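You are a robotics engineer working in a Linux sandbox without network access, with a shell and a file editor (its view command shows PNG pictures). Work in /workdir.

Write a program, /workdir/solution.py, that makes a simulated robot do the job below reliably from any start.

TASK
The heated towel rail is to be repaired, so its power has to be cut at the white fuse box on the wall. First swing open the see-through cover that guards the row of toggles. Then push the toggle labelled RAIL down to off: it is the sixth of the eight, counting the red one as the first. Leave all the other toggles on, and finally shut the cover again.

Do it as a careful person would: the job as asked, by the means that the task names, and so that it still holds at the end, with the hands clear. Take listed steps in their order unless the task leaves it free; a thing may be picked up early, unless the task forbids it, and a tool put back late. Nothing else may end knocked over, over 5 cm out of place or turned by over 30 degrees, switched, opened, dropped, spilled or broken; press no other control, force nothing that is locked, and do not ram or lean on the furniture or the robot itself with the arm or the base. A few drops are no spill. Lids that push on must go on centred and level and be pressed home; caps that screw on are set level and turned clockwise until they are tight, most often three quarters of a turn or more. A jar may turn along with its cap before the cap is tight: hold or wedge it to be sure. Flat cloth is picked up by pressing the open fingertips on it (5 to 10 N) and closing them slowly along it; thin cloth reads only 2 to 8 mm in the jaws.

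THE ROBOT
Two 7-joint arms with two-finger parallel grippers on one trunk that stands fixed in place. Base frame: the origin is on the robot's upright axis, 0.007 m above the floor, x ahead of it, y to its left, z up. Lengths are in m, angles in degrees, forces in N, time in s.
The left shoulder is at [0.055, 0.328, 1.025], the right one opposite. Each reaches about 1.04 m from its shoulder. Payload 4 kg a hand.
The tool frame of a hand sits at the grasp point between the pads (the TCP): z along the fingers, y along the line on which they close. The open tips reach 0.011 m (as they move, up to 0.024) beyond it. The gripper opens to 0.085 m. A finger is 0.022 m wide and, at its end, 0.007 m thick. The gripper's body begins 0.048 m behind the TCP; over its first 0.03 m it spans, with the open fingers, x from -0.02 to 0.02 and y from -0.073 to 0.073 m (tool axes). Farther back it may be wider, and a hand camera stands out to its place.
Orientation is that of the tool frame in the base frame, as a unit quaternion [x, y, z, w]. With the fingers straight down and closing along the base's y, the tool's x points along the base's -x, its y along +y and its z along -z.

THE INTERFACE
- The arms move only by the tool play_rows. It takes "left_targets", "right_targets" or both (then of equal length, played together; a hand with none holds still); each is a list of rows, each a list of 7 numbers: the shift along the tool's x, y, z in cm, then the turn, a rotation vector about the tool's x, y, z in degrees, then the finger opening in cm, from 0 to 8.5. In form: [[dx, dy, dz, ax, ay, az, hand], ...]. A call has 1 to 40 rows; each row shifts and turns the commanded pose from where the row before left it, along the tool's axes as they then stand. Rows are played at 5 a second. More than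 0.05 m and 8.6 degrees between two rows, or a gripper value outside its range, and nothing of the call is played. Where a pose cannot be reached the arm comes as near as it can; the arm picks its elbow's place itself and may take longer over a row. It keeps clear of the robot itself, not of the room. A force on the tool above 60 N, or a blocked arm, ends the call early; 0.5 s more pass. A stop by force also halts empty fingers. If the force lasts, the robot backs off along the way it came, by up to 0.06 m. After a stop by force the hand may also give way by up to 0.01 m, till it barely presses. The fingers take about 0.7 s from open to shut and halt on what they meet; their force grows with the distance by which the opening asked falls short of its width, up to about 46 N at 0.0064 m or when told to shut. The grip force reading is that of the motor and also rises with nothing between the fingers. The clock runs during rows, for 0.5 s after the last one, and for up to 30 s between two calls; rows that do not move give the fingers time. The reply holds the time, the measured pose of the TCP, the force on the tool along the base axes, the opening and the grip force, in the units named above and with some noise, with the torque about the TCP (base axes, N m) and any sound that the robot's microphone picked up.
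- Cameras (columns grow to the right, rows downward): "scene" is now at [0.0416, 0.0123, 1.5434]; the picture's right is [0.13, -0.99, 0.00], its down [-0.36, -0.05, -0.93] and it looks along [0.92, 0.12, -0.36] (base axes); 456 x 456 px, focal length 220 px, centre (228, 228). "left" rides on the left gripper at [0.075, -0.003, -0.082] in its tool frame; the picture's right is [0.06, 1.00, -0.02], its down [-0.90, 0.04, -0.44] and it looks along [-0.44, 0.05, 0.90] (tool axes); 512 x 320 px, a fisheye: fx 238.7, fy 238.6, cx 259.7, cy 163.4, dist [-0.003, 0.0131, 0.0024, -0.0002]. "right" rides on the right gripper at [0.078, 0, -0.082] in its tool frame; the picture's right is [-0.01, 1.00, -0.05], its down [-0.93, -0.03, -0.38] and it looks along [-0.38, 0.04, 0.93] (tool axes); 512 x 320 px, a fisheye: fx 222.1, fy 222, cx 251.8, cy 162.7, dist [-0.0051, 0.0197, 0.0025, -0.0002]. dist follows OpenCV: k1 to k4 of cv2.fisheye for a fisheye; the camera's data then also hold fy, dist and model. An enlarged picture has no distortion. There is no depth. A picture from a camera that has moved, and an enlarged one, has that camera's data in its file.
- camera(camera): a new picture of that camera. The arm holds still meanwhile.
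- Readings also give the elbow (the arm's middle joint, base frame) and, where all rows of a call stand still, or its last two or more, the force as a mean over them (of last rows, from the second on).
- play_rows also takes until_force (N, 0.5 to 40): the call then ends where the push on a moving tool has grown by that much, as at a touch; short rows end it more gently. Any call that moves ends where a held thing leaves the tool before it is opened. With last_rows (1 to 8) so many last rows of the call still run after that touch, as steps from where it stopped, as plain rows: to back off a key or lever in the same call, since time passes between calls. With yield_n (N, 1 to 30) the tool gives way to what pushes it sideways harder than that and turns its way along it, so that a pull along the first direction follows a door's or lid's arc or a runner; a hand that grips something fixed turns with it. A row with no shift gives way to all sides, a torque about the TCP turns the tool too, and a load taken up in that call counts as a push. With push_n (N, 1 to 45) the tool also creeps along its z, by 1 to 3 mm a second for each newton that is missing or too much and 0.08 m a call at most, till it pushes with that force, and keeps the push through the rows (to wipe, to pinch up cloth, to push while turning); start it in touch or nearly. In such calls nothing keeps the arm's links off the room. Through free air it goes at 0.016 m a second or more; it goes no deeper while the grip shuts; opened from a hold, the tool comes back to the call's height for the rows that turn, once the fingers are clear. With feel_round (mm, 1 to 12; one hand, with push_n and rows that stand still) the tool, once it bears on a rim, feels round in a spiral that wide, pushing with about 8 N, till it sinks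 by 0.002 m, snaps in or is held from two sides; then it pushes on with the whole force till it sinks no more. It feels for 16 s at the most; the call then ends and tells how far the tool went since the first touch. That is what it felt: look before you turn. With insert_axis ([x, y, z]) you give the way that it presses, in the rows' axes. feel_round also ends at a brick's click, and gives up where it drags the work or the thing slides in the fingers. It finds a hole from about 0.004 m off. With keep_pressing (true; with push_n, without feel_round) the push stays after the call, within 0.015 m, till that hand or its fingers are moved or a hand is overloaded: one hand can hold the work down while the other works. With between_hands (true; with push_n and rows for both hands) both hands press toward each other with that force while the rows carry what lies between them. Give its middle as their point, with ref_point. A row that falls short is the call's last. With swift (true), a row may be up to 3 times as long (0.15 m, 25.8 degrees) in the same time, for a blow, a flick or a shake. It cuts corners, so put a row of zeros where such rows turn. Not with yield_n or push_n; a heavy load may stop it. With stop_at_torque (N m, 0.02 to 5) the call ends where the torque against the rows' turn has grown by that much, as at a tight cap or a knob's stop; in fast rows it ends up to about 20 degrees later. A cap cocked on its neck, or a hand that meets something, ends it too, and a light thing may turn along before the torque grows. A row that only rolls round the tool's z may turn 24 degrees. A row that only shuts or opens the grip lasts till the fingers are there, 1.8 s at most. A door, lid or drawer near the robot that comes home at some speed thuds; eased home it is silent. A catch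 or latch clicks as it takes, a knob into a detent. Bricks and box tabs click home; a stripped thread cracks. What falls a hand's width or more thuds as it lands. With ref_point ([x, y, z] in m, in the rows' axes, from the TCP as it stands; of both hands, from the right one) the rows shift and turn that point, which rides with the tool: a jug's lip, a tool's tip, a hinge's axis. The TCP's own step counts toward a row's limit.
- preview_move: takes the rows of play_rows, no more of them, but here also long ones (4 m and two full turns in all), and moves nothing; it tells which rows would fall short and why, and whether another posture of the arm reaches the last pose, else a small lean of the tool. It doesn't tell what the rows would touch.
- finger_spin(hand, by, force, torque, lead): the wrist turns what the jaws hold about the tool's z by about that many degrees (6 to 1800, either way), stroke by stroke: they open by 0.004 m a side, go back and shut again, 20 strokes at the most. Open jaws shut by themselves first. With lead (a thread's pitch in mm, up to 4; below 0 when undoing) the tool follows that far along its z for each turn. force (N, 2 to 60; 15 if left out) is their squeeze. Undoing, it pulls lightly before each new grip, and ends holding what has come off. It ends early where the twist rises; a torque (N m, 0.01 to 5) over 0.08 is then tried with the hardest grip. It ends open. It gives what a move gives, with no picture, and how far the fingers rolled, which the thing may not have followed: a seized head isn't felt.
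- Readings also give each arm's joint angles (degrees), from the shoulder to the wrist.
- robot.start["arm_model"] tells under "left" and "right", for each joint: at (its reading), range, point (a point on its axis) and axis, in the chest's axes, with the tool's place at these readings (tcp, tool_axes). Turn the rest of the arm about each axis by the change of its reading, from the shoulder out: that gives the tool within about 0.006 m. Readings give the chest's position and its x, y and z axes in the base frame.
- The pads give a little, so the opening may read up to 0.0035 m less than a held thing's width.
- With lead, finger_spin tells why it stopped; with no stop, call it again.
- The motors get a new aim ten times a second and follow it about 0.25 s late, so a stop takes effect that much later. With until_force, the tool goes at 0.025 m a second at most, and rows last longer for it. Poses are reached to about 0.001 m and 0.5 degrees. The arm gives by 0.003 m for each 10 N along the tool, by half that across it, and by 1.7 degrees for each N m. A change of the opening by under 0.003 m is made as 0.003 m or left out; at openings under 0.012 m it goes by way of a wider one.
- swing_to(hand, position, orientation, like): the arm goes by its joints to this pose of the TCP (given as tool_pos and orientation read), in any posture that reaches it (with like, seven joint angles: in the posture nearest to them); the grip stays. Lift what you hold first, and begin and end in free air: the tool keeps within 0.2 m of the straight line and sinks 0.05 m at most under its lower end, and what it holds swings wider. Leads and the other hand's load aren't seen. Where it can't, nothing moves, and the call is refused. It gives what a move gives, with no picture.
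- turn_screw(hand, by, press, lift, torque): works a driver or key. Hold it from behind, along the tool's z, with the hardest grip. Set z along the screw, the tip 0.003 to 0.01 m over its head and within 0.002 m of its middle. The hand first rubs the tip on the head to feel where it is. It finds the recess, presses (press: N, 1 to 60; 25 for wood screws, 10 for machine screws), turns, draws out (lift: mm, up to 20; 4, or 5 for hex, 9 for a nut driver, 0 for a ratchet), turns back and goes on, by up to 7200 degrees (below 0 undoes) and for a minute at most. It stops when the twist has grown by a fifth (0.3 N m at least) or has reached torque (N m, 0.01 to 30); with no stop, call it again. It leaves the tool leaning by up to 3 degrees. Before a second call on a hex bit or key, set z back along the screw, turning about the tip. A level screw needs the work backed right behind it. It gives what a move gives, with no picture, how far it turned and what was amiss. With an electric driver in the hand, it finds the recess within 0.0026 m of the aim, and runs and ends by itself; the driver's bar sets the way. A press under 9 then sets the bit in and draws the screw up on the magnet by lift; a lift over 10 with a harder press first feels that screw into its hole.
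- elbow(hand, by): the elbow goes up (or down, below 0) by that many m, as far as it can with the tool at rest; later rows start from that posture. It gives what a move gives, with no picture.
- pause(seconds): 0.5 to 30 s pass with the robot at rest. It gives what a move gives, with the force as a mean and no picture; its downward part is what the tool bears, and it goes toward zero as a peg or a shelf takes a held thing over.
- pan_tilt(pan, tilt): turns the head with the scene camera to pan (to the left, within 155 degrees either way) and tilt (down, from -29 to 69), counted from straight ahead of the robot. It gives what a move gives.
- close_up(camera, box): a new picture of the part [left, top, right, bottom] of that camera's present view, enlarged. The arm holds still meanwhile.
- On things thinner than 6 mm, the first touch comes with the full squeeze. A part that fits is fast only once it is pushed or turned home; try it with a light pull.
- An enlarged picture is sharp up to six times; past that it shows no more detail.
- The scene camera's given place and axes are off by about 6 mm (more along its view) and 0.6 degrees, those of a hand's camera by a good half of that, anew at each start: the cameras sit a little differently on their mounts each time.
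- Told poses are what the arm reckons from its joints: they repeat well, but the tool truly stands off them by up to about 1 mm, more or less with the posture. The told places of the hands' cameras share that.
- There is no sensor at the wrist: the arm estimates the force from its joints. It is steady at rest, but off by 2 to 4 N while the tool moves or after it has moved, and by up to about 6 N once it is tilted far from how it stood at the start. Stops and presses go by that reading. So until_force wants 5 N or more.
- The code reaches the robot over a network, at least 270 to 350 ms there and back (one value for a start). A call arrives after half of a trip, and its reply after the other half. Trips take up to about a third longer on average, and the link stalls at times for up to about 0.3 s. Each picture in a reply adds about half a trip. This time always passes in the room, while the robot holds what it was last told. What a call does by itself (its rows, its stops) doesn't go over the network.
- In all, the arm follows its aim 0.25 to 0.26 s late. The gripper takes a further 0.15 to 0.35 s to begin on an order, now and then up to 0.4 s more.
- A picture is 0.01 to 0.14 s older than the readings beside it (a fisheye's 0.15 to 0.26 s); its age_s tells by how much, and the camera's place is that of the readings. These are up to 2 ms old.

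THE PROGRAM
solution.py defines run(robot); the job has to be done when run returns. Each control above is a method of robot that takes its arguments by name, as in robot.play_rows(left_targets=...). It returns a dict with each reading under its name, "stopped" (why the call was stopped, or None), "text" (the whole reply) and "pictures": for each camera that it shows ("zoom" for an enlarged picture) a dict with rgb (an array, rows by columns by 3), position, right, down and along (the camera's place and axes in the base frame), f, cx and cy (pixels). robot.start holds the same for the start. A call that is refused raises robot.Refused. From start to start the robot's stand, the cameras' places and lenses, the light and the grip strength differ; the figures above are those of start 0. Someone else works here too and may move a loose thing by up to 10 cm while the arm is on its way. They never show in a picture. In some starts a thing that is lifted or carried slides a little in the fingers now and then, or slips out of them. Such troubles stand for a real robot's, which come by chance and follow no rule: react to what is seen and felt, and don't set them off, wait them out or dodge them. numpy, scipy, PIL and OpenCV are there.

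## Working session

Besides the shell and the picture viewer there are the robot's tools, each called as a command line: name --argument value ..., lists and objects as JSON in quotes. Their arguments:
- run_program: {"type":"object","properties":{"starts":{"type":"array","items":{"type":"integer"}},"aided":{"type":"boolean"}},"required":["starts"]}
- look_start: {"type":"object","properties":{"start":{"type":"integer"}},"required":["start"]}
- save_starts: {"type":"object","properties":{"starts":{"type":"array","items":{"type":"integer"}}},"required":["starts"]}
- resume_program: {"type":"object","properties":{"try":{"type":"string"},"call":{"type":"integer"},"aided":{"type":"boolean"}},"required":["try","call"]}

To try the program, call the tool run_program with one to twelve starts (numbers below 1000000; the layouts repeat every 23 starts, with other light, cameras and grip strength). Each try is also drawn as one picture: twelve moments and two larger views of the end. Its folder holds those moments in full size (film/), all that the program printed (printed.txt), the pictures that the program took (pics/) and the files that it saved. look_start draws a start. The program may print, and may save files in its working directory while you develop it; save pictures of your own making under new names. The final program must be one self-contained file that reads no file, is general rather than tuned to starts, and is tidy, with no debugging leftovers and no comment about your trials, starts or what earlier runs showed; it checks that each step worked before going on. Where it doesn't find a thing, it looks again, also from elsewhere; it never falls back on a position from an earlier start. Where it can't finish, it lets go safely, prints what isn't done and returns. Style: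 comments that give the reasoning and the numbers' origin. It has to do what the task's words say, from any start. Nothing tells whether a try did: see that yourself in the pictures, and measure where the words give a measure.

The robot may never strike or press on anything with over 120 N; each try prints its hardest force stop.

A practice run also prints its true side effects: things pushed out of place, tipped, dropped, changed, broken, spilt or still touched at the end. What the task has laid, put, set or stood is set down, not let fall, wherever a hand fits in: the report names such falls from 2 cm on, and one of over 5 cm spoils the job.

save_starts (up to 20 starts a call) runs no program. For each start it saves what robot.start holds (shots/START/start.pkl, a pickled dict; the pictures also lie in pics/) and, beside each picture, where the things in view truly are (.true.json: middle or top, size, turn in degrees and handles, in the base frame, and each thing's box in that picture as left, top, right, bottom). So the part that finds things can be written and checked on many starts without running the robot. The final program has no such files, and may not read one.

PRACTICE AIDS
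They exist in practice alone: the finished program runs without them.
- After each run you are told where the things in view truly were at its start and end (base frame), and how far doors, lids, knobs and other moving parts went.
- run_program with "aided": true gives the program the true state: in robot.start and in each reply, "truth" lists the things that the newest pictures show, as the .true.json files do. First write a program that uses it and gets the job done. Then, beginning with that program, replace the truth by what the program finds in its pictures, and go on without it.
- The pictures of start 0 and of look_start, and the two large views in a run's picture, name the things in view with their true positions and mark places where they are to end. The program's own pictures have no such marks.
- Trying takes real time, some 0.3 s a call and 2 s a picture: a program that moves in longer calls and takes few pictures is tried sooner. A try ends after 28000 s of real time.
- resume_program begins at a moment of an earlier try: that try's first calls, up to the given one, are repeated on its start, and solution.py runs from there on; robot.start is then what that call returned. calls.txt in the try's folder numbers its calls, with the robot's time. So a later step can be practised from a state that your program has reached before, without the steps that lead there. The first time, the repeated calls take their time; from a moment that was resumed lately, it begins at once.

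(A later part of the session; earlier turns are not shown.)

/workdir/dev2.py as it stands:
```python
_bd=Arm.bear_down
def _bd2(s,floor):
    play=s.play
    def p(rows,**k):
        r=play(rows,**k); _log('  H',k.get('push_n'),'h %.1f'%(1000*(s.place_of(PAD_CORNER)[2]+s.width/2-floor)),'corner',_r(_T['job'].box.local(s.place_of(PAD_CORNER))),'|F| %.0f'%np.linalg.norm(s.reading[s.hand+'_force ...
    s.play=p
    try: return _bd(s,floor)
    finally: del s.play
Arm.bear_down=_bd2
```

run_program --starts '[3013,3014,3015,3016,3017,3018,3019,3020,3021,3022,3023,3024]'

```text
start 3013: the program ran to its end; ended at 190 s after 101 calls; force stops 0; side effects: none; picture: runs/048_start3013/film.png
truly, at the start (base frame, m): fuse box cover middle [0.865, 0.08, 1.375], turned to 14.5 degrees (shut 0.0, open 110.0); key safe door middle [0.636, -0.271, 1.278], turned to 0.0 degrees (shut 0.0, open 110.0); key safe right wheel middle [0.59, -0.319, 1.402], turned to 0.0 degrees (shut 0.0, open 324.0); key safe middle wheel middle [0.633, -0.267, 1.402], turned to 0.0 degrees (shut 0.0, open 324.0); key safe left wheel middle [0.676, -0.215, 1.402], turned to 0.0 degrees (shut 0.0, open 324.0)
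truly, at the end (base frame, m): fuse box cover middle [0.902, 0.042, 1.375], turned to 0.0 degrees (shut 0.0, open 110.0); towel rail breaker middle [0.87, -0.016, 1.351], slid to -0.0 (shut 0.0, open 0.013); key safe door middle [0.636, -0.271, 1.278], turned to 0.0 degrees (shut 0.0, open 110.0); key safe right wheel middle [0.59, -0.319, 1.402], turned to 0.0 degrees (shut 0.0, open 324.0); key safe middle wheel middle [0.633, -0.267, 1.402], turned to 0.0 degrees (shut 0.0, open 324.0); key safe left wheel middle [0.676, -0.215, 1.402], turned to 0.0 degrees (shut 0.0, open 324.0)
truly, parts that move: fuse box cover turns from 0 (shut) to 110 (open) degrees: 14.5 at the start, -0 to 95.5 on the way, 0 at the end; key safe door turns from 0 (shut) to 110 (open) degrees: 0 at the start, 0 to 0 on the way, 0 at the end; key safe right wheel turns from 0 (shut) to 324 (open) degrees: 0 at the start, 0 to 0 on the way, 0 at the end; key safe middle wheel turns from 0 (shut) to 324 (open) degrees: 0 at the start, 0 to 0 on the way, 0 at the end; key safe left wheel turns from 0 (shut) to 324 (open) degrees: 0 at the start, 0 to 0 on the way, 0 at the end; towel rail breaker slides from 0 (shut) to 13 (open) mm: 13.5 at the start, -0 to 13.5 on the way, -0 at the end; laundry breaker slides from 0 (shut) to 13 (open) mm: 13.5 at the start, 13.5 to 13.5 on the way, 13.5 at the end; store sockets breaker slides from 0 (shut) to 13 (open) mm: 13.5 at the start, 13.5 to 13.5 on the way, 13.5 at the end
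Done: RAIL is off and the cover is shut.

start 3014: the program ran to its end; ended at 348 s after 165 calls; force stops 0; side effects: none; picture: runs/048_start3014/film.png
truly, at the start (base frame, m): fuse box cover middle [0.915, -0.041, 1.368], turned to 0.0 degrees (shut 0.0, open 110.0); key safe door middle [0.617, -0.318, 1.272], turned to 0.0 degrees (shut 0.0, open 110.0); key safe right wheel middle [0.568, -0.361, 1.395], turned to 0.0 degrees (shut 0.0, open 324.0); key safe middle wheel middle [0.616, -0.314, 1.395], turned to 0.0 degrees (shut 0.0, open 324.0); key safe left wheel middle [0.664, -0.268, 1.395], turned to 0.0 degrees (shut 0.0, open 324.0)
truly, at the end (base frame, m): fuse box cover middle [0.915, -0.041, 1.368], turned to -0.0 degrees (shut 0.0, open 110.0); towel rail breaker middle [0.878, -0.094, 1.345], slid to -0.0 (shut 0.0, open 0.013); key safe door middle [0.617, -0.318, 1.272], turned to 0.0 degrees (shut 0.0, open 110.0); key safe right wheel middle [0.568, -0.361, 1.395], turned to 0.0 degrees (shut 0.0, open 324.0); key safe middle wheel middle [0.616, -0.314, 1.395], turned to 0.0 degrees (shut 0.0, open 324.0); key safe left wheel middle [0.664, -0.268, 1.395], turned to 0.0 degrees (shut 0.0, open 324.0)
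truly, parts that move: fuse box cover turns from 0 (shut) to 110 (open) degrees: 0 at the start, 0 to 94.7 on the way, -0 at the end; key safe door turns from 0 (shut) to 110 (open) degrees: 0 at the start, 0 to 0 on the way, 0 at the end; key safe right wheel turns from 0 (shut) to 324 (open) degrees: 0 at the start, 0 to 0 on the way, 0 at the end; key safe middle wheel turns from 0 (shut) to 324 (open) degrees: 0 at the start, 0 to 0 on the way, 0 at the end; key safe left wheel turns from 0 (shut) to 324 (open) degrees: 0 at the start, 0 to 0 on the way, 0 at the end; towel rail breaker slides from 0 (shut) to 13 (open) mm: 13.4 at the start, -0 to 13.4 on the way, -0 at the end; store sockets breaker slides from 0 (shut) to 13 (open) mm: 13.4 at the start, 13.4 to 13.4 on the way, 13.4 at the end; laundry breaker slides from 0 (shut) to 13 (open) mm: 13.4 at the start, 13.4 to 13.4 on the way, 13.4 at the end
The RAIL toggle looks to be off, but it was not felt to come to its end.
Done: RAIL is off and the cover is shut.

start 3015: the program ran to its end; ended at 383 s after 203 calls; force stops 0; side effects: none; picture: runs/048_start3015/film.png
truly, at the start (base frame, m): fuse box cover middle [0.867, -0.124, 1.542], turned to 14.4 degrees (shut 0.0, open 110.0); shoe dryer timer middle [0.529, -0.298, 0.84], turned to 0.0 degrees (shut 0.0, open 180.0); wind-up torch switch middle [0.605, -0.379, 0.881], slid to 0.0 (shut 0.0, open 0.015); key safe door middle [0.564, -0.479, 1.434], turned to 0.0 degrees (shut 0.0, open 110.0); wind-up torch middle [0.639, -0.415, 0.852], turned -137.0 degrees; torch crank middle [0.672, -0.45, 0.892], turned to 0.0 degrees (shut 0.0, open 360.0)
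truly, at the end (base frame, m): fuse box cover middle [0.902, -0.17, 1.542], turned to 0.0 degrees (shut 0.0, open 110.0); towel rail breaker middle [0.859, -0.23, 1.515], slid to -0.0 (shut 0.0, open 0.015); shoe dryer timer middle [0.529, -0.298, 0.84], turned to 0.0 degrees (shut 0.0, open 180.0); wind-up torch switch middle [0.605, -0.379, 0.881], slid to 0.0 (shut 0.0, open 0.015); key safe door middle [0.564, -0.479, 1.434], turned to 0.0 degrees (shut 0.0, open 110.0); wind-up torch middle [0.639, -0.415, 0.852], turned -137.0 degrees; torch crank middle [0.672, -0.45, 0.892], turned to 0.0 degrees (shut 0.0, open 360.0)
truly, parts that move: fuse box cover turns from 0 (shut) to 110 (open) degrees: 14.4 at the start, -0 to 94 on the way, 0 at the end; shoe dryer timer turns from 0 (shut) to 180 (open) degrees: 0 at the start, 0 to 0 on the way, 0 at the end; wind-up torch switch slides from 0 (shut) to 15 (open) mm: 0 at the start, 0 to 0 on the way, 0 at the end; key safe door turns from 0 (shut) to 110 (open) degrees: 0 at the start, 0 to 0 on the way, 0 at the end; torch crank turns from 0 (shut) to 360 (open) degrees: 0 at the start, 0 to 0 on the way, 0 at the end; towel rail breaker slides from 0 (shut) to 15 (open) mm: 15 at the start, -0 to 15 on the way, -0 at the end; laundry breaker slides from 0 (shut) to 15 (open) mm: 15 at the start, 15 to 15 on the way, 15 at the end; bench sockets breaker slides from 0 (shut) to 15 (open) mm: 15 at the start, 15 to 15 on the way, 15 at the end
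Done: RAIL is off and the cover is shut.

start 3016: the program ran to its end; ended at 248 s after 124 calls; force stops 0; side effects: none; picture: runs/048_start3016/film.png
truly, at the start (base frame, m): fuse box cover middle [0.883, -0.155, 1.322], turned to 0.0 degrees (shut 0.0, open 110.0); key safe door middle [0.571, -0.398, 1.229], turned to 0.0 degrees (shut 0.0, open 110.0); key safe middle wheel middle [0.569, -0.394, 1.348], turned to 0.0 degrees (shut 0.0, open 324.0); key safe left wheel middle [0.62, -0.353, 1.348], turned to 0.0 degrees (shut 0.0, open 324.0)
truly, at the end (base frame, m): fuse box cover middle [0.883, -0.155, 1.322], turned to -0.0 degrees (shut 0.0, open 110.0); towel rail breaker middle [0.842, -0.203, 1.299], slid to -0.0 (shut 0.0, open 0.013); key safe door middle [0.571, -0.398, 1.229], turned to 0.0 degrees (shut 0.0, open 110.0); key safe middle wheel middle [0.569, -0.394, 1.348], turned to 0.0 degrees (shut 0.0, open 324.0); key safe left wheel middle [0.62, -0.353, 1.348], turned to 0.0 degrees (shut 0.0, open 324.0); boiler breaker middle [0.773, -0.259, 1.312], slid to 0.013 (shut 0.0, open 0.013)
truly, parts that move: fuse box cover turns from 0 (shut) to 110 (open) degrees: 0 at the start, 0 to 94.3 on the way, -0 at the end; key safe door turns from 0 (shut) to 110 (open) degrees: 0 at the start, 0 to 0 on the way, 0 at the end; key safe middle wheel turns from 0 (shut) to 324 (open) degrees: 0 at the start, 0 to 0 on the way, 0 at the end; key safe left wheel turns from 0 (shut) to 324 (open) degrees: 0 at the start, 0 to 0 on the way, 0 at the end; towel rail breaker slides from 0 (shut) to 13 (open) mm: 13 at the start, -0 to 13 on the way, -0 at the end; boiler breaker slides from 0 (shut) to 13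 (open) mm: 13 at the start, 13 to 13 on the way, 13 at the end; laundry breaker slides from 0 (shut) to 13 (open) mm: 13 at the start, 13 to 13 on the way, 13 at the end; bench sockets breaker slides from 0 (shut) to 13 (open) mm: 13 at the start, 13 to 13 on the way, 13 at the end
Done: RAIL is off and the cover is shut.

start 3017: the program ran to its end; ended at 305 s after 173 calls; force stops 0; side effects: none; picture: runs/048_start3017/film.png
truly, at the start (base frame, m): fuse box cover middle [0.832, -0.032, 1.499], turned to 15.0 degrees (shut 0.0, open 110.0); key safe door middle [0.514, -0.36, 1.394], turned to 0.0 degrees (shut 0.0, open 110.0); wind-up torch switch middle [0.561, -0.266, 0.853], slid to 0.0 (shut 0.0, open 0.015); torch crank middle [0.621, -0.34, 0.864], turned to 0.0 degrees (shut 0.0, open 360.0); shoe dryer timer middle [0.491, -0.182, 0.813], turned to 0.0 degrees (shut 0.0, open 180.0); wind-up torch middle [0.591, -0.303, 0.825], turned -140.0 degrees; key safe right wheel middle [0.456, -0.402, 1.529], turned to 0.0 degrees (shut 0.0, open 324.0); key safe middle wheel middle [0.513, -0.356, 1.529], turned to 0.0 degrees (shut 0.0, open 324.0); key safe left wheel middle [0.569, -0.309, 1.529], turned to 0.0 degrees (shut 0.0, open 324.0)
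truly, at the end (base frame, m): fuse box cover middle [0.864, -0.082, 1.499], turned to -0.0 degrees (shut 0.0, open 110.0); towel rail breaker middle [0.818, -0.137, 1.473], slid to -0.0 (shut 0.0, open 0.015); key safe door middle [0.514, -0.36, 1.394], turned to 0.0 degrees (shut 0.0, open 110.0); shoe dryer timer middle [0.491, -0.182, 0.813], turned to 0.0 degrees (shut 0.0, open 180.0); wind-up torch switch middle [0.561, -0.266, 0.853], slid to 0.0 (shut 0.0, open 0.015); wind-up torch middle [0.591, -0.303, 0.825], turned -140.0 degrees; torch crank middle [0.621, -0.34, 0.864], turned to 0.0 degrees (shut 0.0, open 360.0)
truly, parts that move: fuse box cover turns from 0 (shut) to 110 (open) degrees: 15 at the start, -0 to 92.4 on the way, -0 at the end; key safe door turns from 0 (shut) to 110 (open) degrees: 0 at the start, 0 to 0 on the way, 0 at the end; wind-up torch switch slides from 0 (shut) to 15 (open) mm: 0 at the start, 0 to 0 on the way, 0 at the end; torch crank turns from 0 (shut) to 360 (open) degrees: 0 at the start, 0 to 0 on the way, 0 at the end; shoe dryer timer turns from 0 (shut) to 180 (open) degrees: 0 at the start, 0 to 0 on the way, 0 at the end; key safe right wheel turns from 0 (shut) to 324 (open) degrees: 0 at the start, 0 to 0 on the way, 0 at the end; key safe middle wheel turns from 0 (shut) to 324 (open) degrees: 0 at the start, 0 to 0 on the way, 0 at the end; key safe left wheel turns from 0 (shut) to 324 (open) degrees: 0 at the start, 0 to 0 on the way, 0 at the end
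Done: RAIL is off and the cover is shut.

start 3018: the program ran to its end; ended at 200 s after 104 calls; force stops 0; side effects: none; picture: runs/048_start3018/film.png
truly, at the start (base frame, m): fuse box cover middle [0.825, -0.012, 1.334], turned to 11.8 degrees (shut 0.0, open 110.0); key safe door middle [0.562, -0.317, 1.24], turned to 0.0 degrees (shut 0.0, open 110.0); key safe right wheel middle [0.513, -0.358, 1.36], turned to 0.0 degrees (shut 0.0, open 324.0); key safe middle wheel middle [0.56, -0.313, 1.36], turned to 0.0 degrees (shut 0.0, open 324.0); key safe left wheel middle [0.607, -0.268, 1.36], turned to 0.0 degrees (shut 0.0, open 324.0)
truly, at the end (base frame, m): fuse box cover middle [0.851, -0.045, 1.334], turned to -0.0 degrees (shut 0.0, open 110.0); towel rail breaker middle [0.814, -0.097, 1.311], slid to -0.0 (shut 0.0, open 0.013); key safe door middle [0.562, -0.317, 1.24], turned to 0.0 degrees (shut 0.0, open 110.0); key safe right wheel middle [0.513, -0.358, 1.36], turned to 0.0 degrees (shut 0.0, open 324.0); key safe middle wheel middle [0.56, -0.313, 1.36], turned to 0.0 degrees (shut 0.0, open 324.0); key safe left wheel middle [0.607, -0.268, 1.36], turned to 0.0 degrees (shut 0.0, open 324.0)
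truly, parts that move: fuse box cover turns from 0 (shut) to 110 (open) degrees: 11.8 at the start, 0 to 94.7 on the way, -0 at the end; key safe door turns from 0 (shut) to 110 (open) degrees: 0 at the start, 0 to 0 on the way, 0 at the end; key safe right wheel turns from 0 (shut) to 324 (open) degrees: 0 at the start, 0 to 0 on the way, 0 at the end; key safe middle wheel turns from 0 (shut) to 324 (open) degrees: 0 at the start, 0 to 0 on the way, 0 at the end; key safe left wheel turns from 0 (shut) to 324 (open) degrees: 0 at the start, 0 to 0 on the way, 0 at the end; towel rail breaker slides from 0 (shut) to 13 (open) mm: 13 at the start, -0 to 13 on the way, -0 at the end; laundry breaker slides from 0 (shut) to 13 (open) mm: 13 at the start, 13 to 13 on the way, 13 at the end; bench sockets breaker slides from 0 (shut) to 13 (open) mm: 13 at the start, 13 to 13 on the way, 13 at the end
Done: RAIL is off and the cover is shut.

start 3019: the program ran to its end; ended at 222 s after 117 calls; force stops 0; side effects: none; picture: runs/048_start3019/film.png
truly, at the start (base frame, m): fuse box cover middle [0.846, 0.073, 1.392], turned to 0.0 degrees (shut 0.0, open 110.0); key safe door middle [0.584, -0.246, 1.295], turned to 0.0 degrees (shut 0.0, open 110.0); key safe right wheel middle [0.54, -0.295, 1.419], turned to 0.0 degrees (shut 0.0, open 324.0); key safe middle wheel middle [0.582, -0.242, 1.419], turned to 0.0 degrees (shut 0.0, open 324.0); key safe left wheel middle [0.624, -0.189, 1.419], turned to 0.0 degrees (shut 0.0, open 324.0)
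truly, at the end (base frame, m): fuse box cover middle [0.846, 0.073, 1.392], turned to -0.0 degrees (shut 0.0, open 110.0); towel rail breaker middle [0.815, 0.014, 1.368], slid to -0.0 (shut 0.0, open 0.014); key safe door middle [0.584, -0.246, 1.295], turned to 0.0 degrees (shut 0.0, open 110.0); key safe right wheel middle [0.54, -0.295, 1.419], turned to 0.0 degrees (shut 0.0, open 324.0); key safe middle wheel middle [0.582, -0.242, 1.419], turned to 0.0 degrees (shut 0.0, open 324.0); key safe left wheel middle [0.624, -0.189, 1.419], turned to 0.0 degrees (shut 0.0, open 324.0)
truly, parts that move: fuse box cover turns from 0 (shut) to 110 (open) degrees: 0 at the start, 0 to 94.7 on the way, -0 at the end; key safe door turns from 0 (shut) to 110 (open) degrees: 0 at the start, 0 to 0 on the way, 0 at the end; key safe right wheel turns from 0 (shut) to 324 (open) degrees: 0 at the start, 0 to 0 on the way, 0 at the end; key safe middle wheel turns from 0 (shut) to 324 (open) degrees: 0 at the start, 0 to 0 on the way, 0 at the end; key safe left wheel turns from 0 (shut) to 324 (open) degrees: 0 at the start, 0 to 0 on the way, 0 at the end; towel rail breaker slides from 0 (shut) to 14 (open) mm: 13.5 at the start, -0 to 13.5 on the way, -0 at the end; laundry breaker slides from 0 (shut) to 14 (open) mm: 13.5 at the start, 13.5 to 13.5 on the way, 13.5 at the end; store sockets breaker slides from 0 (shut) to 14 (open) mm: 13.5 at the start, 13.5 to 13.5 on the way, 13.5 at the end
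Done: RAIL is off and the cover is shut.

start 3020: the program ran to its end; ended at 333 s after 183 calls; force stops 0; side effects: none; picture: runs/048_start3020/film.png
truly, at the start (base frame, m): fuse box cover middle [0.894, -0.092, 1.464], turned to 14.5 degrees (shut 0.0, open 110.0); key safe door middle [0.605, -0.434, 1.36], turned to 0.0 degrees (shut 0.0, open 110.0); shoe dryer timer middle [0.571, -0.261, 0.791], turned to 0.0 degrees (shut 0.0, open 180.0); wind-up torch switch middle [0.644, -0.338, 0.831], slid to 0.0 (shut 0.0, open 0.014); key safe right wheel middle [0.551, -0.479, 1.492], turned to 0.0 degrees (shut 0.0, open 324.0); key safe middle wheel middle [0.603, -0.429, 1.492], turned to 0.0 degrees (shut 0.0, open 324.0); wind-up torch middle [0.677, -0.372, 0.803], turned -137.0 degrees; torch crank middle [0.709, -0.406, 0.841], turned to 0.0 degrees (shut 0.0, open 360.0)
truly, at the end (base frame, m): fuse box cover middle [0.928, -0.138, 1.464], turned to -0.0 degrees (shut 0.0, open 110.0); towel rail breaker middle [0.887, -0.194, 1.438], slid to -0.0 (shut 0.0, open 0.014); key safe door middle [0.605, -0.434, 1.36], turned to 0.0 degrees (shut 0.0, open 110.0); shoe dryer timer middle [0.571, -0.261, 0.791], turned to 0.0 degrees (shut 0.0, open 180.0); wind-up torch switch middle [0.644, -0.338, 0.831], slid to 0.0 (shut 0.0, open 0.014); wind-up torch middle [0.677, -0.372, 0.803], turned -137.0 degrees; torch crank middle [0.709, -0.406, 0.841], turned to 0.0 degrees (shut 0.0, open 360.0)
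truly, parts that move: fuse box cover turns from 0 (shut) to 110 (open) degrees: 14.5 at the start, 0 to 95.1 on the way, -0 at the end; key safe door turns from 0 (shut) to 110 (open) degrees: 0 at the start, 0 to 0 on the way, 0 at the end; shoe dryer timer turns from 0 (shut) to 180 (open) degrees: 0 at the start, 0 to 0 on the way, 0 at the end; wind-up torch switch slides from 0 (shut) to 14 (open) mm: 0 at the start, 0 to 0 on the way, 0 at the end; key safe right wheel turns from 0 (shut) to 324 (open) degrees: 0 at the start, 0 to 0 on the way, 0 at the end; key safe middle wheel turns from 0 (shut) to 324 (open) degrees: 0 at the start, 0 to 0 on the way, 0 at the end; torch crank turns from 0 (shut) to 360 (open) degrees: 0 at the start, 0 to 0 on the way, 0 at the end; towel rail breaker slides from 0 (shut) to 14 (open) mm: 14.4 at the start, -0 to 14.4 on the way, -0 at the end
Done: RAIL is off and the cover is shut.

start 3021: the program ran to its end; ended at 322 s after 175 calls; force stops 0; side effects: none; picture: runs/048_start3021/film.png
truly, at the start (base frame, m): fuse box cover middle [0.908, -0.102, 1.472], turned to 0.0 degrees (shut 0.0, open 110.0); key safe door middle [0.566, -0.375, 1.369], turned to 0.0 degrees (shut 0.0, open 110.0); wind-up torch switch middle [0.612, -0.283, 0.839], slid to 0.0 (shut 0.0, open 0.014); shoe dryer timer middle [0.544, -0.201, 0.799], turned to 0.0 degrees (shut 0.0, open 180.0); key safe right wheel middle [0.51, -0.417, 1.501], turned to 0.0 degrees (shut 0.0, open 324.0); torch crank middle [0.671, -0.355, 0.85], turned to -0.0 degrees (shut 0.0, open 360.0); wind-up torch middle [0.642, -0.319, 0.812], turned -140.0 degrees; key safe middle wheel middle [0.565, -0.371, 1.501], turned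 to 0.0 degrees (shut 0.0, open 324.0); key safe left wheel middle [0.62, -0.325, 1.501], turned to 0.0 degrees (shut 0.0, open 324.0)
truly, at the end (base frame, m): fuse box cover middle [0.908, -0.102, 1.472], turned to -0.0 degrees (shut 0.0, open 110.0); towel rail breaker middle [0.864, -0.156, 1.446], slid to -0.0 (shut 0.0, open 0.014); key safe door middle [0.566, -0.375, 1.369], turned to 0.0 degrees (shut 0.0, open 110.0); shoe dryer timer middle [0.544, -0.201, 0.799], turned to 0.0 degrees (shut 0.0, open 180.0); wind-up torch switch middle [0.612, -0.283, 0.839], slid to 0.0 (shut 0.0, open 0.014); wind-up torch middle [0.642, -0.319, 0.812], turned -140.0 degrees; torch crank middle [0.671, -0.355, 0.85], turned to -0.0 degrees (shut 0.0, open 360.0)
truly, parts that move: fuse box cover turns from 0 (shut) to 110 (open) degrees: 0 at the start, 0 to 91.7 on the way, -0 at the end; key safe door turns from 0 (shut) to 110 (open) degrees: 0 at the start, 0 to 0 on the way, 0 at the end; wind-up torch switch slides from 0 (shut) to 14 (open) mm: 0 at the start, 0 to 0 on the way, 0 at the end; shoe dryer timer turns from 0 (shut) to 180 (open) degrees: 0 at the start, 0 to 0 on the way, 0 at the end; key safe right wheel turns from 0 (shut) to 324 (open) degrees: 0 at the start, 0 to 0 on the way, 0 at the end; torch crank turns from 0 (shut) to 360 (open) degrees: -0 at the start, -0 to -0 on the way, -0 at the end; key safe middle wheel turns from 0 (shut) to 324 (open) degrees: 0 at the start, 0 to 0 on the way, 0 at the end; key safe left wheel turns from 0 (shut) to 324 (open) degrees: 0 at the start, 0 to 0 on the way, 0 at the end
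Done: RAIL is off and the cover is shut.

start 3022: the program ran to its end; ended at 361 s after 184 calls; force stops 0; side effects: none; picture: runs/048_start3022/film.png
truly, at the start (base frame, m): fuse box cover middle [0.908, -0.198, 1.505], turned to 0.0 degrees (shut 0.0, open 110.0); shoe dryer timer middle [0.552, -0.35, 0.814], turned to 0.0 degrees (shut 0.0, open 180.0); wind-up torch switch middle [0.632, -0.424, 0.855], slid to 0.0 (shut 0.0, open 0.015); key safe door middle [0.599, -0.524, 1.398], turned to 0.0 degrees (shut 0.0, open 110.0); wind-up torch middle [0.668, -0.456, 0.827], turned -133.0 degrees; torch crank middle [0.703, -0.488, 0.866], turned to -0.0 degrees (shut 0.0, open 360.0)
truly, at the end (base frame, m): fuse box cover middle [0.908, -0.198, 1.505], turned to -0.0 degrees (shut 0.0, open 110.0); towel rail breaker middle [0.87, -0.259, 1.478], slid to -0.0 (shut 0.0, open 0.015); shoe dryer timer middle [0.552, -0.35, 0.814], turned to 0.0 degrees (shut 0.0, open 180.0); wind-up torch switch middle [0.632, -0.424, 0.855], slid to 0.0 (shut 0.0, open 0.015); key safe door middle [0.599, -0.524, 1.398], turned to 0.0 degrees (shut 0.0, open 110.0); wind-up torch middle [0.668, -0.456, 0.827], turned -133.0 degrees; torch crank middle [0.703, -0.488, 0.866], turned to -0.0 degrees (shut 0.0, open 360.0)
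truly, parts that move: fuse box cover turns from 0 (shut) to 110 (open) degrees: 0 at the start, 0 to 95.3 on the way, -0 at the end; shoe dryer timer turns from 0 (shut) to 180 (open) degrees: 0 at the start, 0 to 0 on the way, 0 at the end; wind-up torch switch slides from 0 (shut) to 15 (open) mm: 0 at the start, 0 to 0 on the way, 0 at the end; key safe door turns from 0 (shut) to 110 (open) degrees: 0 at the start, 0 to 0 on the way, 0 at the end; torch crank turns from 0 (shut) to 360 (open) degrees: -0 at the start, -0 to -0 on the way, -0 at the end; towel rail breaker slides from 0 (shut) to 15 (open) mm: 14.7 at the start, -0 to 14.7 on the way, -0 at the end; laundry breaker slides from 0 (shut) to 15 (open) mm: 14.7 at the start, 14.7 to 14.7 on the way, 14.7 at the end; bench sockets breaker slides from 0 (shut) to 15 (open) mm: 14.7 at the start, 14.7 to 14.7 on the way, 14.7 at the end
Done: RAIL is off and the cover is shut.

start 3023: the program ran to its end; ended at 217 s after 112 calls; force stops 0; side effects: none; picture: runs/048_start3023/film.png
truly, at the start (base frame, m): fuse box cover middle [0.921, -0.048, 1.392], turned to 0.0 degrees (shut 0.0, open 110.0); key safe door middle [0.612, -0.322, 1.294], turned to 0.0 degrees (shut 0.0, open 110.0); key safe right wheel middle [0.56, -0.363, 1.419], turned to 0.0 degrees (shut 0.0, open 324.0); key safe middle wheel middle [0.61, -0.318, 1.419], turned to 0.0 degrees (shut 0.0, open 324.0); key safe left wheel middle [0.66, -0.272, 1.419], turned to 0.0 degrees (shut 0.0, open 324.0)
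truly, at the end (base frame, m): fuse box cover middle [0.921, -0.048, 1.392], turned to -0.0 degrees (shut 0.0, open 110.0); towel rail breaker middle [0.881, -0.101, 1.368], slid to -0.0 (shut 0.0, open 0.014); key safe door middle [0.612, -0.322, 1.294], turned to 0.0 degrees (shut 0.0, open 110.0); key safe right wheel middle [0.56, -0.363, 1.419], turned to 0.0 degrees (shut 0.0, open 324.0); key safe middle wheel middle [0.61, -0.318, 1.419], turned to 0.0 degrees (shut 0.0, open 324.0); key safe left wheel middle [0.66, -0.272, 1.419], turned to 0.0 degrees (shut 0.0, open 324.0)
truly, parts that move: fuse box cover turns from 0 (shut) to 110 (open) degrees: 0 at the start, 0 to 94.7 on the way, -0 at the end; key safe door turns from 0 (shut) to 110 (open) degrees: 0 at the start, 0 to 0 on the way, 0 at the end; key safe right wheel turns from 0 (shut) to 324 (open) degrees: 0 at the start, 0 to 0 on the way, 0 at the end; key safe middle wheel turns from 0 (shut) to 324 (open) degrees: 0 at the start, 0 to 0 on the way, 0 at the end; key safe left wheel turns from 0 (shut) to 324 (open) degrees: 0 at the start, 0 to 0 on the way, 0 at the end; towel rail breaker slides from 0 (shut) to 14 (open) mm: 13.6 at the start, -0 to 13.6 on the way, -0 at the end; laundry breaker slides from 0 (shut) to 14 (open) mm: 13.6 at the start, 13.6 to 13.6 on the way, 13.6 at the end; store sockets breaker slides from 0 (shut) to 14 (open) mm: 13.6 at the start, 13.6 to 13.6 on the way, 13.6 at the end
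Done: RAIL is off and the cover is shut.

start 3024: the program ran to its end; ended at 536 s after 277 calls; force stops 0; side effects: none; picture: runs/048_start3024/film.png
truly, at the start (base frame, m): fuse box cover middle [0.936, -0.205, 1.522], turned to 0.0 degrees (shut 0.0, open 110.0); shoe dryer timer middle [0.59, -0.383, 0.829], turned to 0.0 degrees (shut 0.0, open 180.0); wind-up torch switch middle [0.676, -0.451, 0.87], slid to 0.0 (shut 0.0, open 0.015)
truly, at the end (base frame, m): fuse box cover middle [0.936, -0.205, 1.522], turned to -0.0 degrees (shut 0.0, open 110.0); towel rail breaker middle [0.903, -0.269, 1.495], slid to -0.0 (shut 0.0, open 0.015); shoe dryer timer middle [0.59, -0.383, 0.829], turned to 0.0 degrees (shut 0.0, open 180.0); wind-up torch switch middle [0.676, -0.451, 0.87], slid to 0.0 (shut 0.0, open 0.015)
truly, parts that move: fuse box cover turns from 0 (shut) to 110 (open) degrees: 0 at the start, 0 to 95.5 on the way, -0 at the end; shoe dryer timer turns from 0 (shut) to 180 (open) degrees: 0 at the start, 0 to 0 on the way, 0 at the end; wind-up torch switch slides from 0 (shut) to 15 (open) mm: 0 at the start, 0 to 0 on the way, 0 at the end; towel rail breaker slides from 0 (shut) to 15 (open) mm: 14.8 at the start, -0 to 14.8 on the way, -0 at the end; bench sockets breaker slides from 0 (shut) to 15 (open) mm: 14.8 at the start, 14.8 to 14.8 on the way, 14.8 at the end; laundry breaker slides from 0 (shut) to 15 (open) mm: 14.8 at the start, 14.8 to 14.8 on the way, 14.8 at the end; lights breaker slides from 0 (shut) to 15 (open) mm: 14.8 at the start, 14.8 to 14.8 on the way, 14.8 at the end; store sockets breaker slides from 0 (shut) to 15 (open) mm: 14.8 at the start, 14.8 to 14.8 on the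 way, 14.8 at the end
Done: RAIL is off and the cover is shut.
```

View /workdir/runs/047_start2089/film.png

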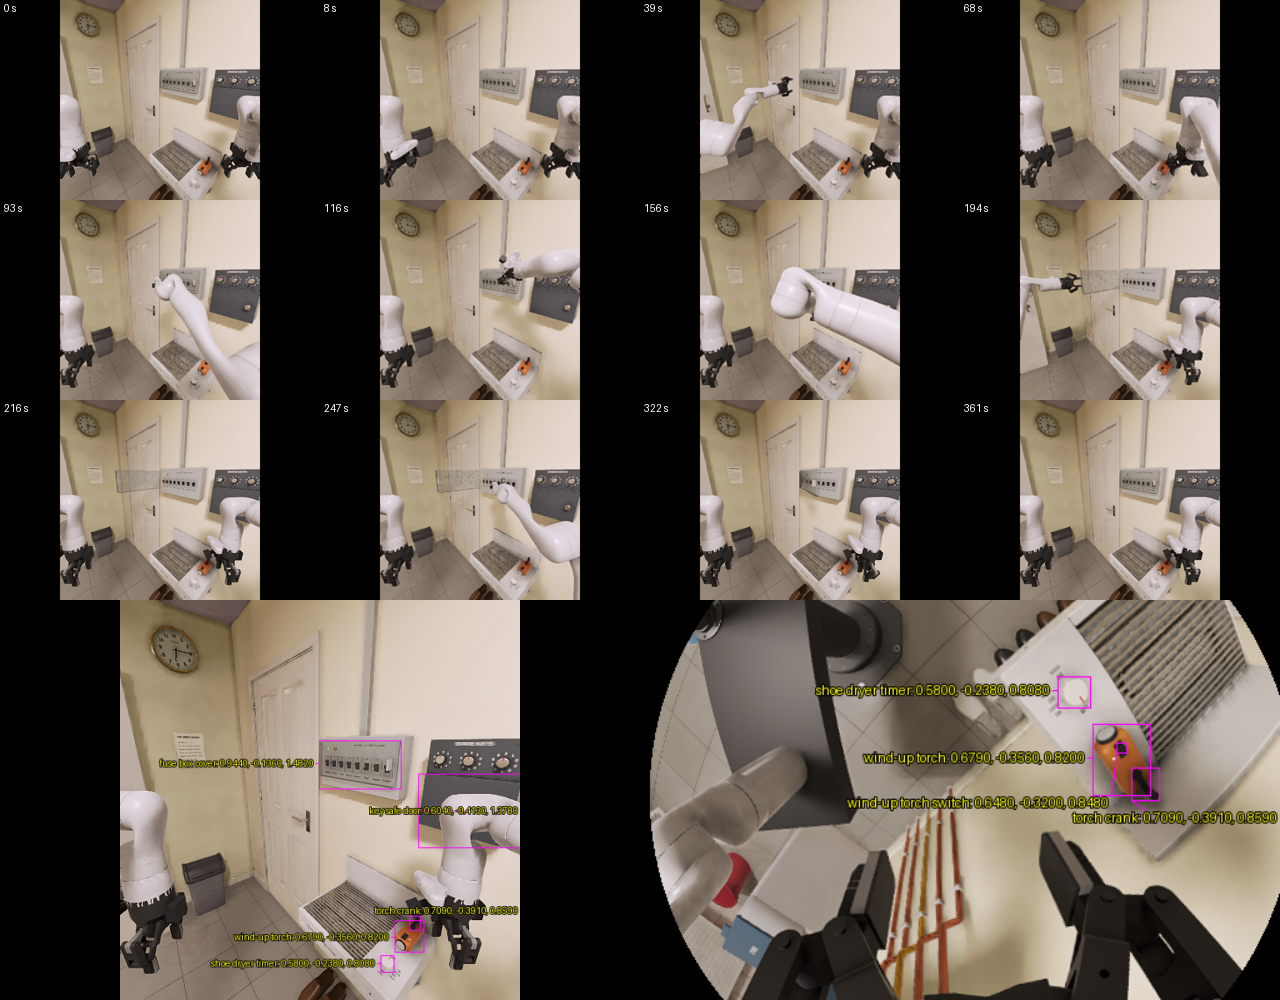

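```bash
cd /workdir && cp main.py main_v6.py && cat main.py dev.py dev2.py > solution.py; for s in 3014 3024; do awk '{printf "%s:%s:%s ", $1,$2,substr($4,1,2)}' runs/048_start$s/calls.txt | fold -w 4000; echo; done
```

```text
1:0.2:ca 2:0.7:cl 3:1.5:ca 4:2.0:cl 5:2.8:ca 6:3.3:cl 7:5.4:pl 8:7.3:pl 9:9.0:pl 10:10.8:pl 11:12.5:pl 12:15.3:pl 13:17.2:pl 14:18.9:pl 15:20.6:pl 16:22.3:pl 17:22.6:ca 18:23.1:cl 19:27.2:sw 20:28.6:pl 21:30.3:pl 22:30.6:ca 23:31.1:cl 24:34.1:pl 25:36.0:pl 26:37.6:pl 27:38.0:ca 28:38.6:cl 29:41.9:pl 30:43.9:sw 31:45.7:pl 32:47.5:sw 33:49.2:pl 34:49.7:ca 35:50.2:cl 36:52.9:sw 37:54.5:pl 38:56.2:pl 39:58.0:pl 40:59.7:pl 41:61.4:pl 42:67.2:pl 43:68.8:pl 44:70.7:pl 45:72.4:pl 46:75.4:sw 47:77.2:pl 48:79.0:pl 49:82.5:pl 50:84.7:pl 51:87.2:pl 52:90.3:pl 53:93.5:pl 54:96.6:pl 55:100.3:pl 56:101.3:pl 57:103.5:pl 58:107.1:pl 59:109.4:pl 60:110.9:pl 61:112.5:pl 62:114.1:pl 63:115.7:pl 64:116.0:ca 65:116.5:cl 66:120.1:pl 67:121.8:pl 68:123.5:pl 69:125.3:pl 70:128.4:sw 71:130.5:pl 72:132.9:pl 73:135.4:pl 74:138.7:pl 75:141.9:pl 76:145.2:pl 77:148.5:pl 78:151.7:pl 79:155.5:pl 80:159.3:pl 81:160.8:pl 82:164.5:pl 83:167.2:pl 84:169.7:pl 85:171.5:pl 86:173.2:pl 87:174.9:pl 88:175.2:ca 89:175.8:cl 90:179.9:pl 91:181.5:pl 92:183.2:pl 93:185.2:pl 94:187.2:pl 95:189.5:pl 96:192.3:pl 97:195.5:pl 98:198.8:pl 99:202.0:pl 100:205.3:pl 101:208.6:pl 102:212.3:pl 103:216.1:pl 104:217.7:pl 105:222.2:pl 106:224.8:pl 107:226.7:pl 108:228.4:pl 109:230.0:pl 110:231.7:pl 111:232.1:ca 112:232.7:cl 113:236.1:pl 114:237.8:pl 115:240.1:pl 116:242.1:pl 117:244.3:pl 118:246.7:pl 119:249.3:pl 120:252.6:pl 121:255.9:pl 122:259.1:pl 123:262.4:pl 124:265.7:pl 125:268.9:pl 126:272.1:pl 127:273.2:pl 128:274.2:pl 129:275.4:pl 130:276.5:pl 131:277.7:pl 132:278.8:pl 133:282.6:pl 134:285.5:pl 135:288.2:pl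 136:289.9:pl 137:291.8:pl 138:293.4:pl 139:293.8:ca 140:294.3:cl 141:298.8:pl 142:300.4:pl 143:302.0:pl 144:303.7:pl 145:305.1:pl 146:307.8:pl 147:308.2:ca 148:308.7:cl 149:312.5:pl 150:314.4:pl 151:316.2:pl 152:319.5:pl 153:322.7:pl 154:325.8:pl 155:329.0:pl 156:332.3:pl 157:334.1:pl 158:337.8:pl 159:340.1:pl 160:341.7:pl 161:343.4:pl 162:345.1:pl 163:346.8:pl 164:347.2:ca 165:347.8:cl 
1:0.2:ca 2:0.8:cl 3:1.6:ca 4:2.2:cl 5:3.0:ca 6:3.5:cl 7:6.3:pl 8:8.2:pl 9:10.0:pl 10:11.9:pl 11:14.1:pl 12:15.9:pl 13:17.8:pl 14:19.6:pl 15:22.5:pl 16:24.1:pl 17:25.6:pl 18:27.0:pl 19:28.6:pl 20:30.2:pl 21:30.6:ca 22:31.2:cl 23:35.0:pl 24:36.6:pl 25:37.0:ca 26:37.5:cl 27:40.6:pl 28:42.5:pl 29:44.4:pl 30:44.8:ca 31:45.3:cl 32:49.2:pl 33:51.0:pl 34:55.3:sw 35:56.9:pl 36:57.3:ca 37:57.8:cl 38:60.5:pl 39:62.2:pl 40:64.1:pl 41:65.7:pl 42:67.5:pl 43:69.3:pl 44:72.8:sw 45:74.5:pl 46:76.1:pl 47:77.9:pl 48:79.5:pl 49:82.3:pl 50:84.1:pl 51:85.7:pl 52:87.5:pl 53:89.1:pl 54:89.5:ca 55:90.0:cl 56:92.8:pl 57:95.2:sw 58:96.6:pl 59:97.0:ca 60:97.5:cl 61:100.6:pl 62:102.2:pl 63:103.9:pl 64:104.2:ca 65:104.7:cl 66:108.5:pl 67:110.2:pl 68:111.8:pl 69:112.2:ca 70:112.7:cl 71:115.6:pl 72:118.0:pl 73:119.7:pl 74:121.3:pl 75:123.0:pl 76:126.3:pl 77:128.0:pl 78:129.4:pl 79:131.0:pl 80:133.2:pl 81:135.1:pl 82:139.2:pl 83:140.4:pl 84:142.7:pl 85:145.8:pl 86:148.9:pl 87:150.8:pl 88:151.8:pl 89:153.8:pl 90:157.6:pl 91:159.7:pl 92:161.9:pl 93:163.6:pl 94:165.1:pl 95:166.5:pl 96:166.9:ca 97:167.4:cl 98:171.6:pl 99:173.3:pl 100:174.9:pl 101:176.6:pl 102:180.0:sw 103:181.9:pl 104:183.8:pl 105:187.4:pl 106:189.8:pl 107:192.2:pl 108:195.3:pl 109:199.0:pl 110:200.1:pl 111:201.7:pl 112:205.3:pl 113:207.3:pl 114:209.2:pl 115:210.8:pl 116:212.3:pl 117:213.7:pl 118:214.1:ca 119:214.7:cl 120:215.4:ca 121:215.9:cl 122:216.9:ca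 123:217.5:cl 124:218.7:ca 125:219.2:cl 126:220.5:ca 127:221.1:cl 128:225.2:pl 129:227.3:pl 130:229.0:pl 131:230.4:pl 132:232.0:pl 133:234.2:pl 134:237.5:pl 135:238.8:pl 136:242.0:pl 137:245.2:pl 138:248.4:pl 139:251.7:pl 140:252.7:pl 141:253.8:pl 142:254.8:pl 143:255.9:pl 144:257.1:pl 145:260.8:pl 146:263.7:pl 147:265.3:pl 148:266.8:pl 149:268.2:pl 150:269.6:pl 151:269.9:ca 152:270.5:cl 153:274.4:pl 154:275.9:pl 155:277.5:pl 156:279.4:pl 157:281.1:pl 158:283.1:pl 159:283.4:ca 160:283.9:cl 161:287.9:pl 162:290.1:pl 163:293.7:pl 164:296.9:pl 165:299.2:pl 166:300.4:pl 167:302.5:pl 168:306.3:pl 169:308.5:pl 170:310.1:pl 171:311.8:pl 172:313.6:pl 173:315.2:pl 174:315.5:ca 175:316.1:cl 176:320.7:pl 177:322.1:pl 178:323.7:pl 179:325.1:pl 180:327.3:pl 181:329.9:pl 182:330.3:ca 183:330.8:cl 184:334.7:pl 185:336.8:pl 186:338.7:pl 187:341.9:pl 188:344.4:pl 189:346.9:pl 190:350.6:pl 191:353.5:pl 192:355.1:pl 193:356.8:pl 194:358.4:pl 195:358.8:ca 196:359.3:cl 197:363.4:pl 198:365.1:pl 199:366.9:pl 200:368.8:pl 201:371.3:pl 202:374.8:pl 203:377.3:pl 204:380.2:pl 205:383.3:pl 206:386.1:pl 207:389.1:pl 208:391.0:pl 209:394.8:pl 210:396.8:pl 211:398.3:pl 212:399.9:pl 213:401.3:pl 214:402.8:pl 215:403.2:ca 216:403.7:cl 217:407.1:pl 218:408.9:pl 219:410.6:pl 220:413.0:pl 221:415.6:pl 222:419.0:pl 223:420.1:pl 224:422.4:pl 225:425.3:pl 226:428.3:pl 227:431.0:pl 228:433.8:pl 229:435.9:pl 230:439.5:pl 231:441.5:pl 232:443.1:pl 233:444.6:pl 234:446.2:pl 235:447.7:pl 236:448.0:ca 237:448.6:cl 238:451.7:pl 239:453.3:pl 240:455.4:pl 241:456.9:pl 242:458.4:pl 243:460.9:pl 244:464.4:pl 245:466.5:pl 246:469.4:pl 247:472.4:pl 248:475.2:pl 249:478.2:pl 250:479.7:pl 251:483.4:pl 252:485.6:pl 253:487.2:pl 254:488.9:pl 255:490.5:pl 256:490.9:ca 257:491.4:cl 258:494.8:pl 259:497.2:pl 260:499.0:pl 261:500.6:pl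 262:503.2:pl 263:506.7:pl 264:509.0:pl 265:511.9:pl 266:515.0:pl 267:517.8:pl 268:520.5:pl 269:522.6:pl 270:526.3:pl 271:529.0:pl 272:530.5:pl 273:531.9:pl 274:533.4:pl 275:534.8:pl 276:535.1:ca 277:535.7:cl 
```

run_program --starts '[3014,3024]' --aided true

```text
start 3014: the program ran to its end; ended at 351 s after 168 calls; force stops 1, the hardest at 62 N; side effects: none; picture: runs/049_start3014/film.png
truly, at the start (base frame, m): fuse box cover middle [0.915, -0.041, 1.368], turned to 0.0 degrees (shut 0.0, open 110.0); key safe door middle [0.617, -0.318, 1.272], turned to 0.0 degrees (shut 0.0, open 110.0); key safe right wheel middle [0.568, -0.361, 1.395], turned to 0.0 degrees (shut 0.0, open 324.0); key safe middle wheel middle [0.616, -0.314, 1.395], turned to 0.0 degrees (shut 0.0, open 324.0); key safe left wheel middle [0.664, -0.268, 1.395], turned to 0.0 degrees (shut 0.0, open 324.0)
truly, at the end (base frame, m): fuse box cover middle [0.915, -0.041, 1.368], turned to 0.0 degrees (shut 0.0, open 110.0); towel rail breaker middle [0.878, -0.094, 1.345], slid to -0.0 (shut 0.0, open 0.013); key safe door middle [0.617, -0.318, 1.272], turned to 0.0 degrees (shut 0.0, open 110.0); key safe right wheel middle [0.568, -0.361, 1.395], turned to 0.0 degrees (shut 0.0, open 324.0); key safe middle wheel middle [0.616, -0.314, 1.395], turned to 0.0 degrees (shut 0.0, open 324.0); key safe left wheel middle [0.664, -0.268, 1.395], turned to 0.0 degrees (shut 0.0, open 324.0)
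truly, parts that move: fuse box cover turns from 0 (shut) to 110 (open) degrees: 0 at the start, 0 to 95.5 on the way, 0 at the end; key safe door turns from 0 (shut) to 110 (open) degrees: 0 at the start, 0 to 0 on the way, 0 at the end; key safe right wheel turns from 0 (shut) to 324 (open) degrees: 0 at the start, 0 to 0 on the way, 0 at the end; key safe middle wheel turns from 0 (shut) to 324 (open) degrees: 0 at the start, 0 to 0 on the way, 0 at the end; key safe left wheel turns from 0 (shut) to 324 (open) degrees: 0 at the start, 0 to 0 on the way, 0 at the end; towel rail breaker slides from 0 (shut) to 13 (open) mm: 13.4 at the start, -0 to 13.4 on the way, -0 at the end; store sockets breaker slides from 0 (shut) to 13 (open) mm: 13.4 at the start, 13.4 to 13.4 on the way, 13.4 at the end; laundry breaker slides from 0 (shut) to 13 (open) mm: 13.4 at the start, 13.4 to 13.4 on the way, 13.4 at the end
The RAIL toggle looks to be off, but it was not felt to come to its end.
Done: RAIL is off and the cover is shut.

start 3024: the program ran to its end; ended at 544 s after 295 calls; force stops 0; side effects: none; picture: runs/049_start3024/film.png
truly, at the start (base frame, m): fuse box cover middle [0.936, -0.205, 1.522], turned to 0.0 degrees (shut 0.0, open 110.0); shoe dryer timer middle [0.59, -0.383, 0.829], turned to 0.0 degrees (shut 0.0, open 180.0); wind-up torch switch middle [0.676, -0.451, 0.87], slid to 0.0 (shut 0.0, open 0.015)
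truly, at the end (base frame, m): fuse box cover middle [0.936, -0.205, 1.522], turned to -0.0 degrees (shut 0.0, open 110.0); towel rail breaker middle [0.903, -0.269, 1.495], slid to -0.0 (shut 0.0, open 0.015); shoe dryer timer middle [0.59, -0.383, 0.829], turned to 0.0 degrees (shut 0.0, open 180.0); wind-up torch switch middle [0.676, -0.451, 0.87], slid to 0.0 (shut 0.0, open 0.015)
truly, parts that move: fuse box cover turns from 0 (shut) to 110 (open) degrees: 0 at the start, 0 to 95.2 on the way, -0 at the end; shoe dryer timer turns from 0 (shut) to 180 (open) degrees: 0 at the start, 0 to 0 on the way, 0 at the end; wind-up torch switch slides from 0 (shut) to 15 (open) mm: 0 at the start, 0 to 0 on the way, 0 at the end; towel rail breaker slides from 0 (shut) to 15 (open) mm: 14.8 at the start, -0 to 14.8 on the way, -0 at the end; bench sockets breaker slides from 0 (shut) to 15 (open) mm: 14.8 at the start, 14.8 to 14.8 on the way, 14.8 at the end; laundry breaker slides from 0 (shut) to 15 (open) mm: 14.8 at the start, 14.8 to 14.8 on the way, 14.8 at the end; lights breaker slides from 0 (shut) to 15 (open) mm: 14.8 at the start, 14.8 to 14.8 on the way, 14.8 at the end; store sockets breaker slides from 0 (shut) to 15 (open) mm: 14.8 at the start, 14.8 to 14.8 on the way, 14.8 at the end
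Done: RAIL is off and the cover is shut.
```

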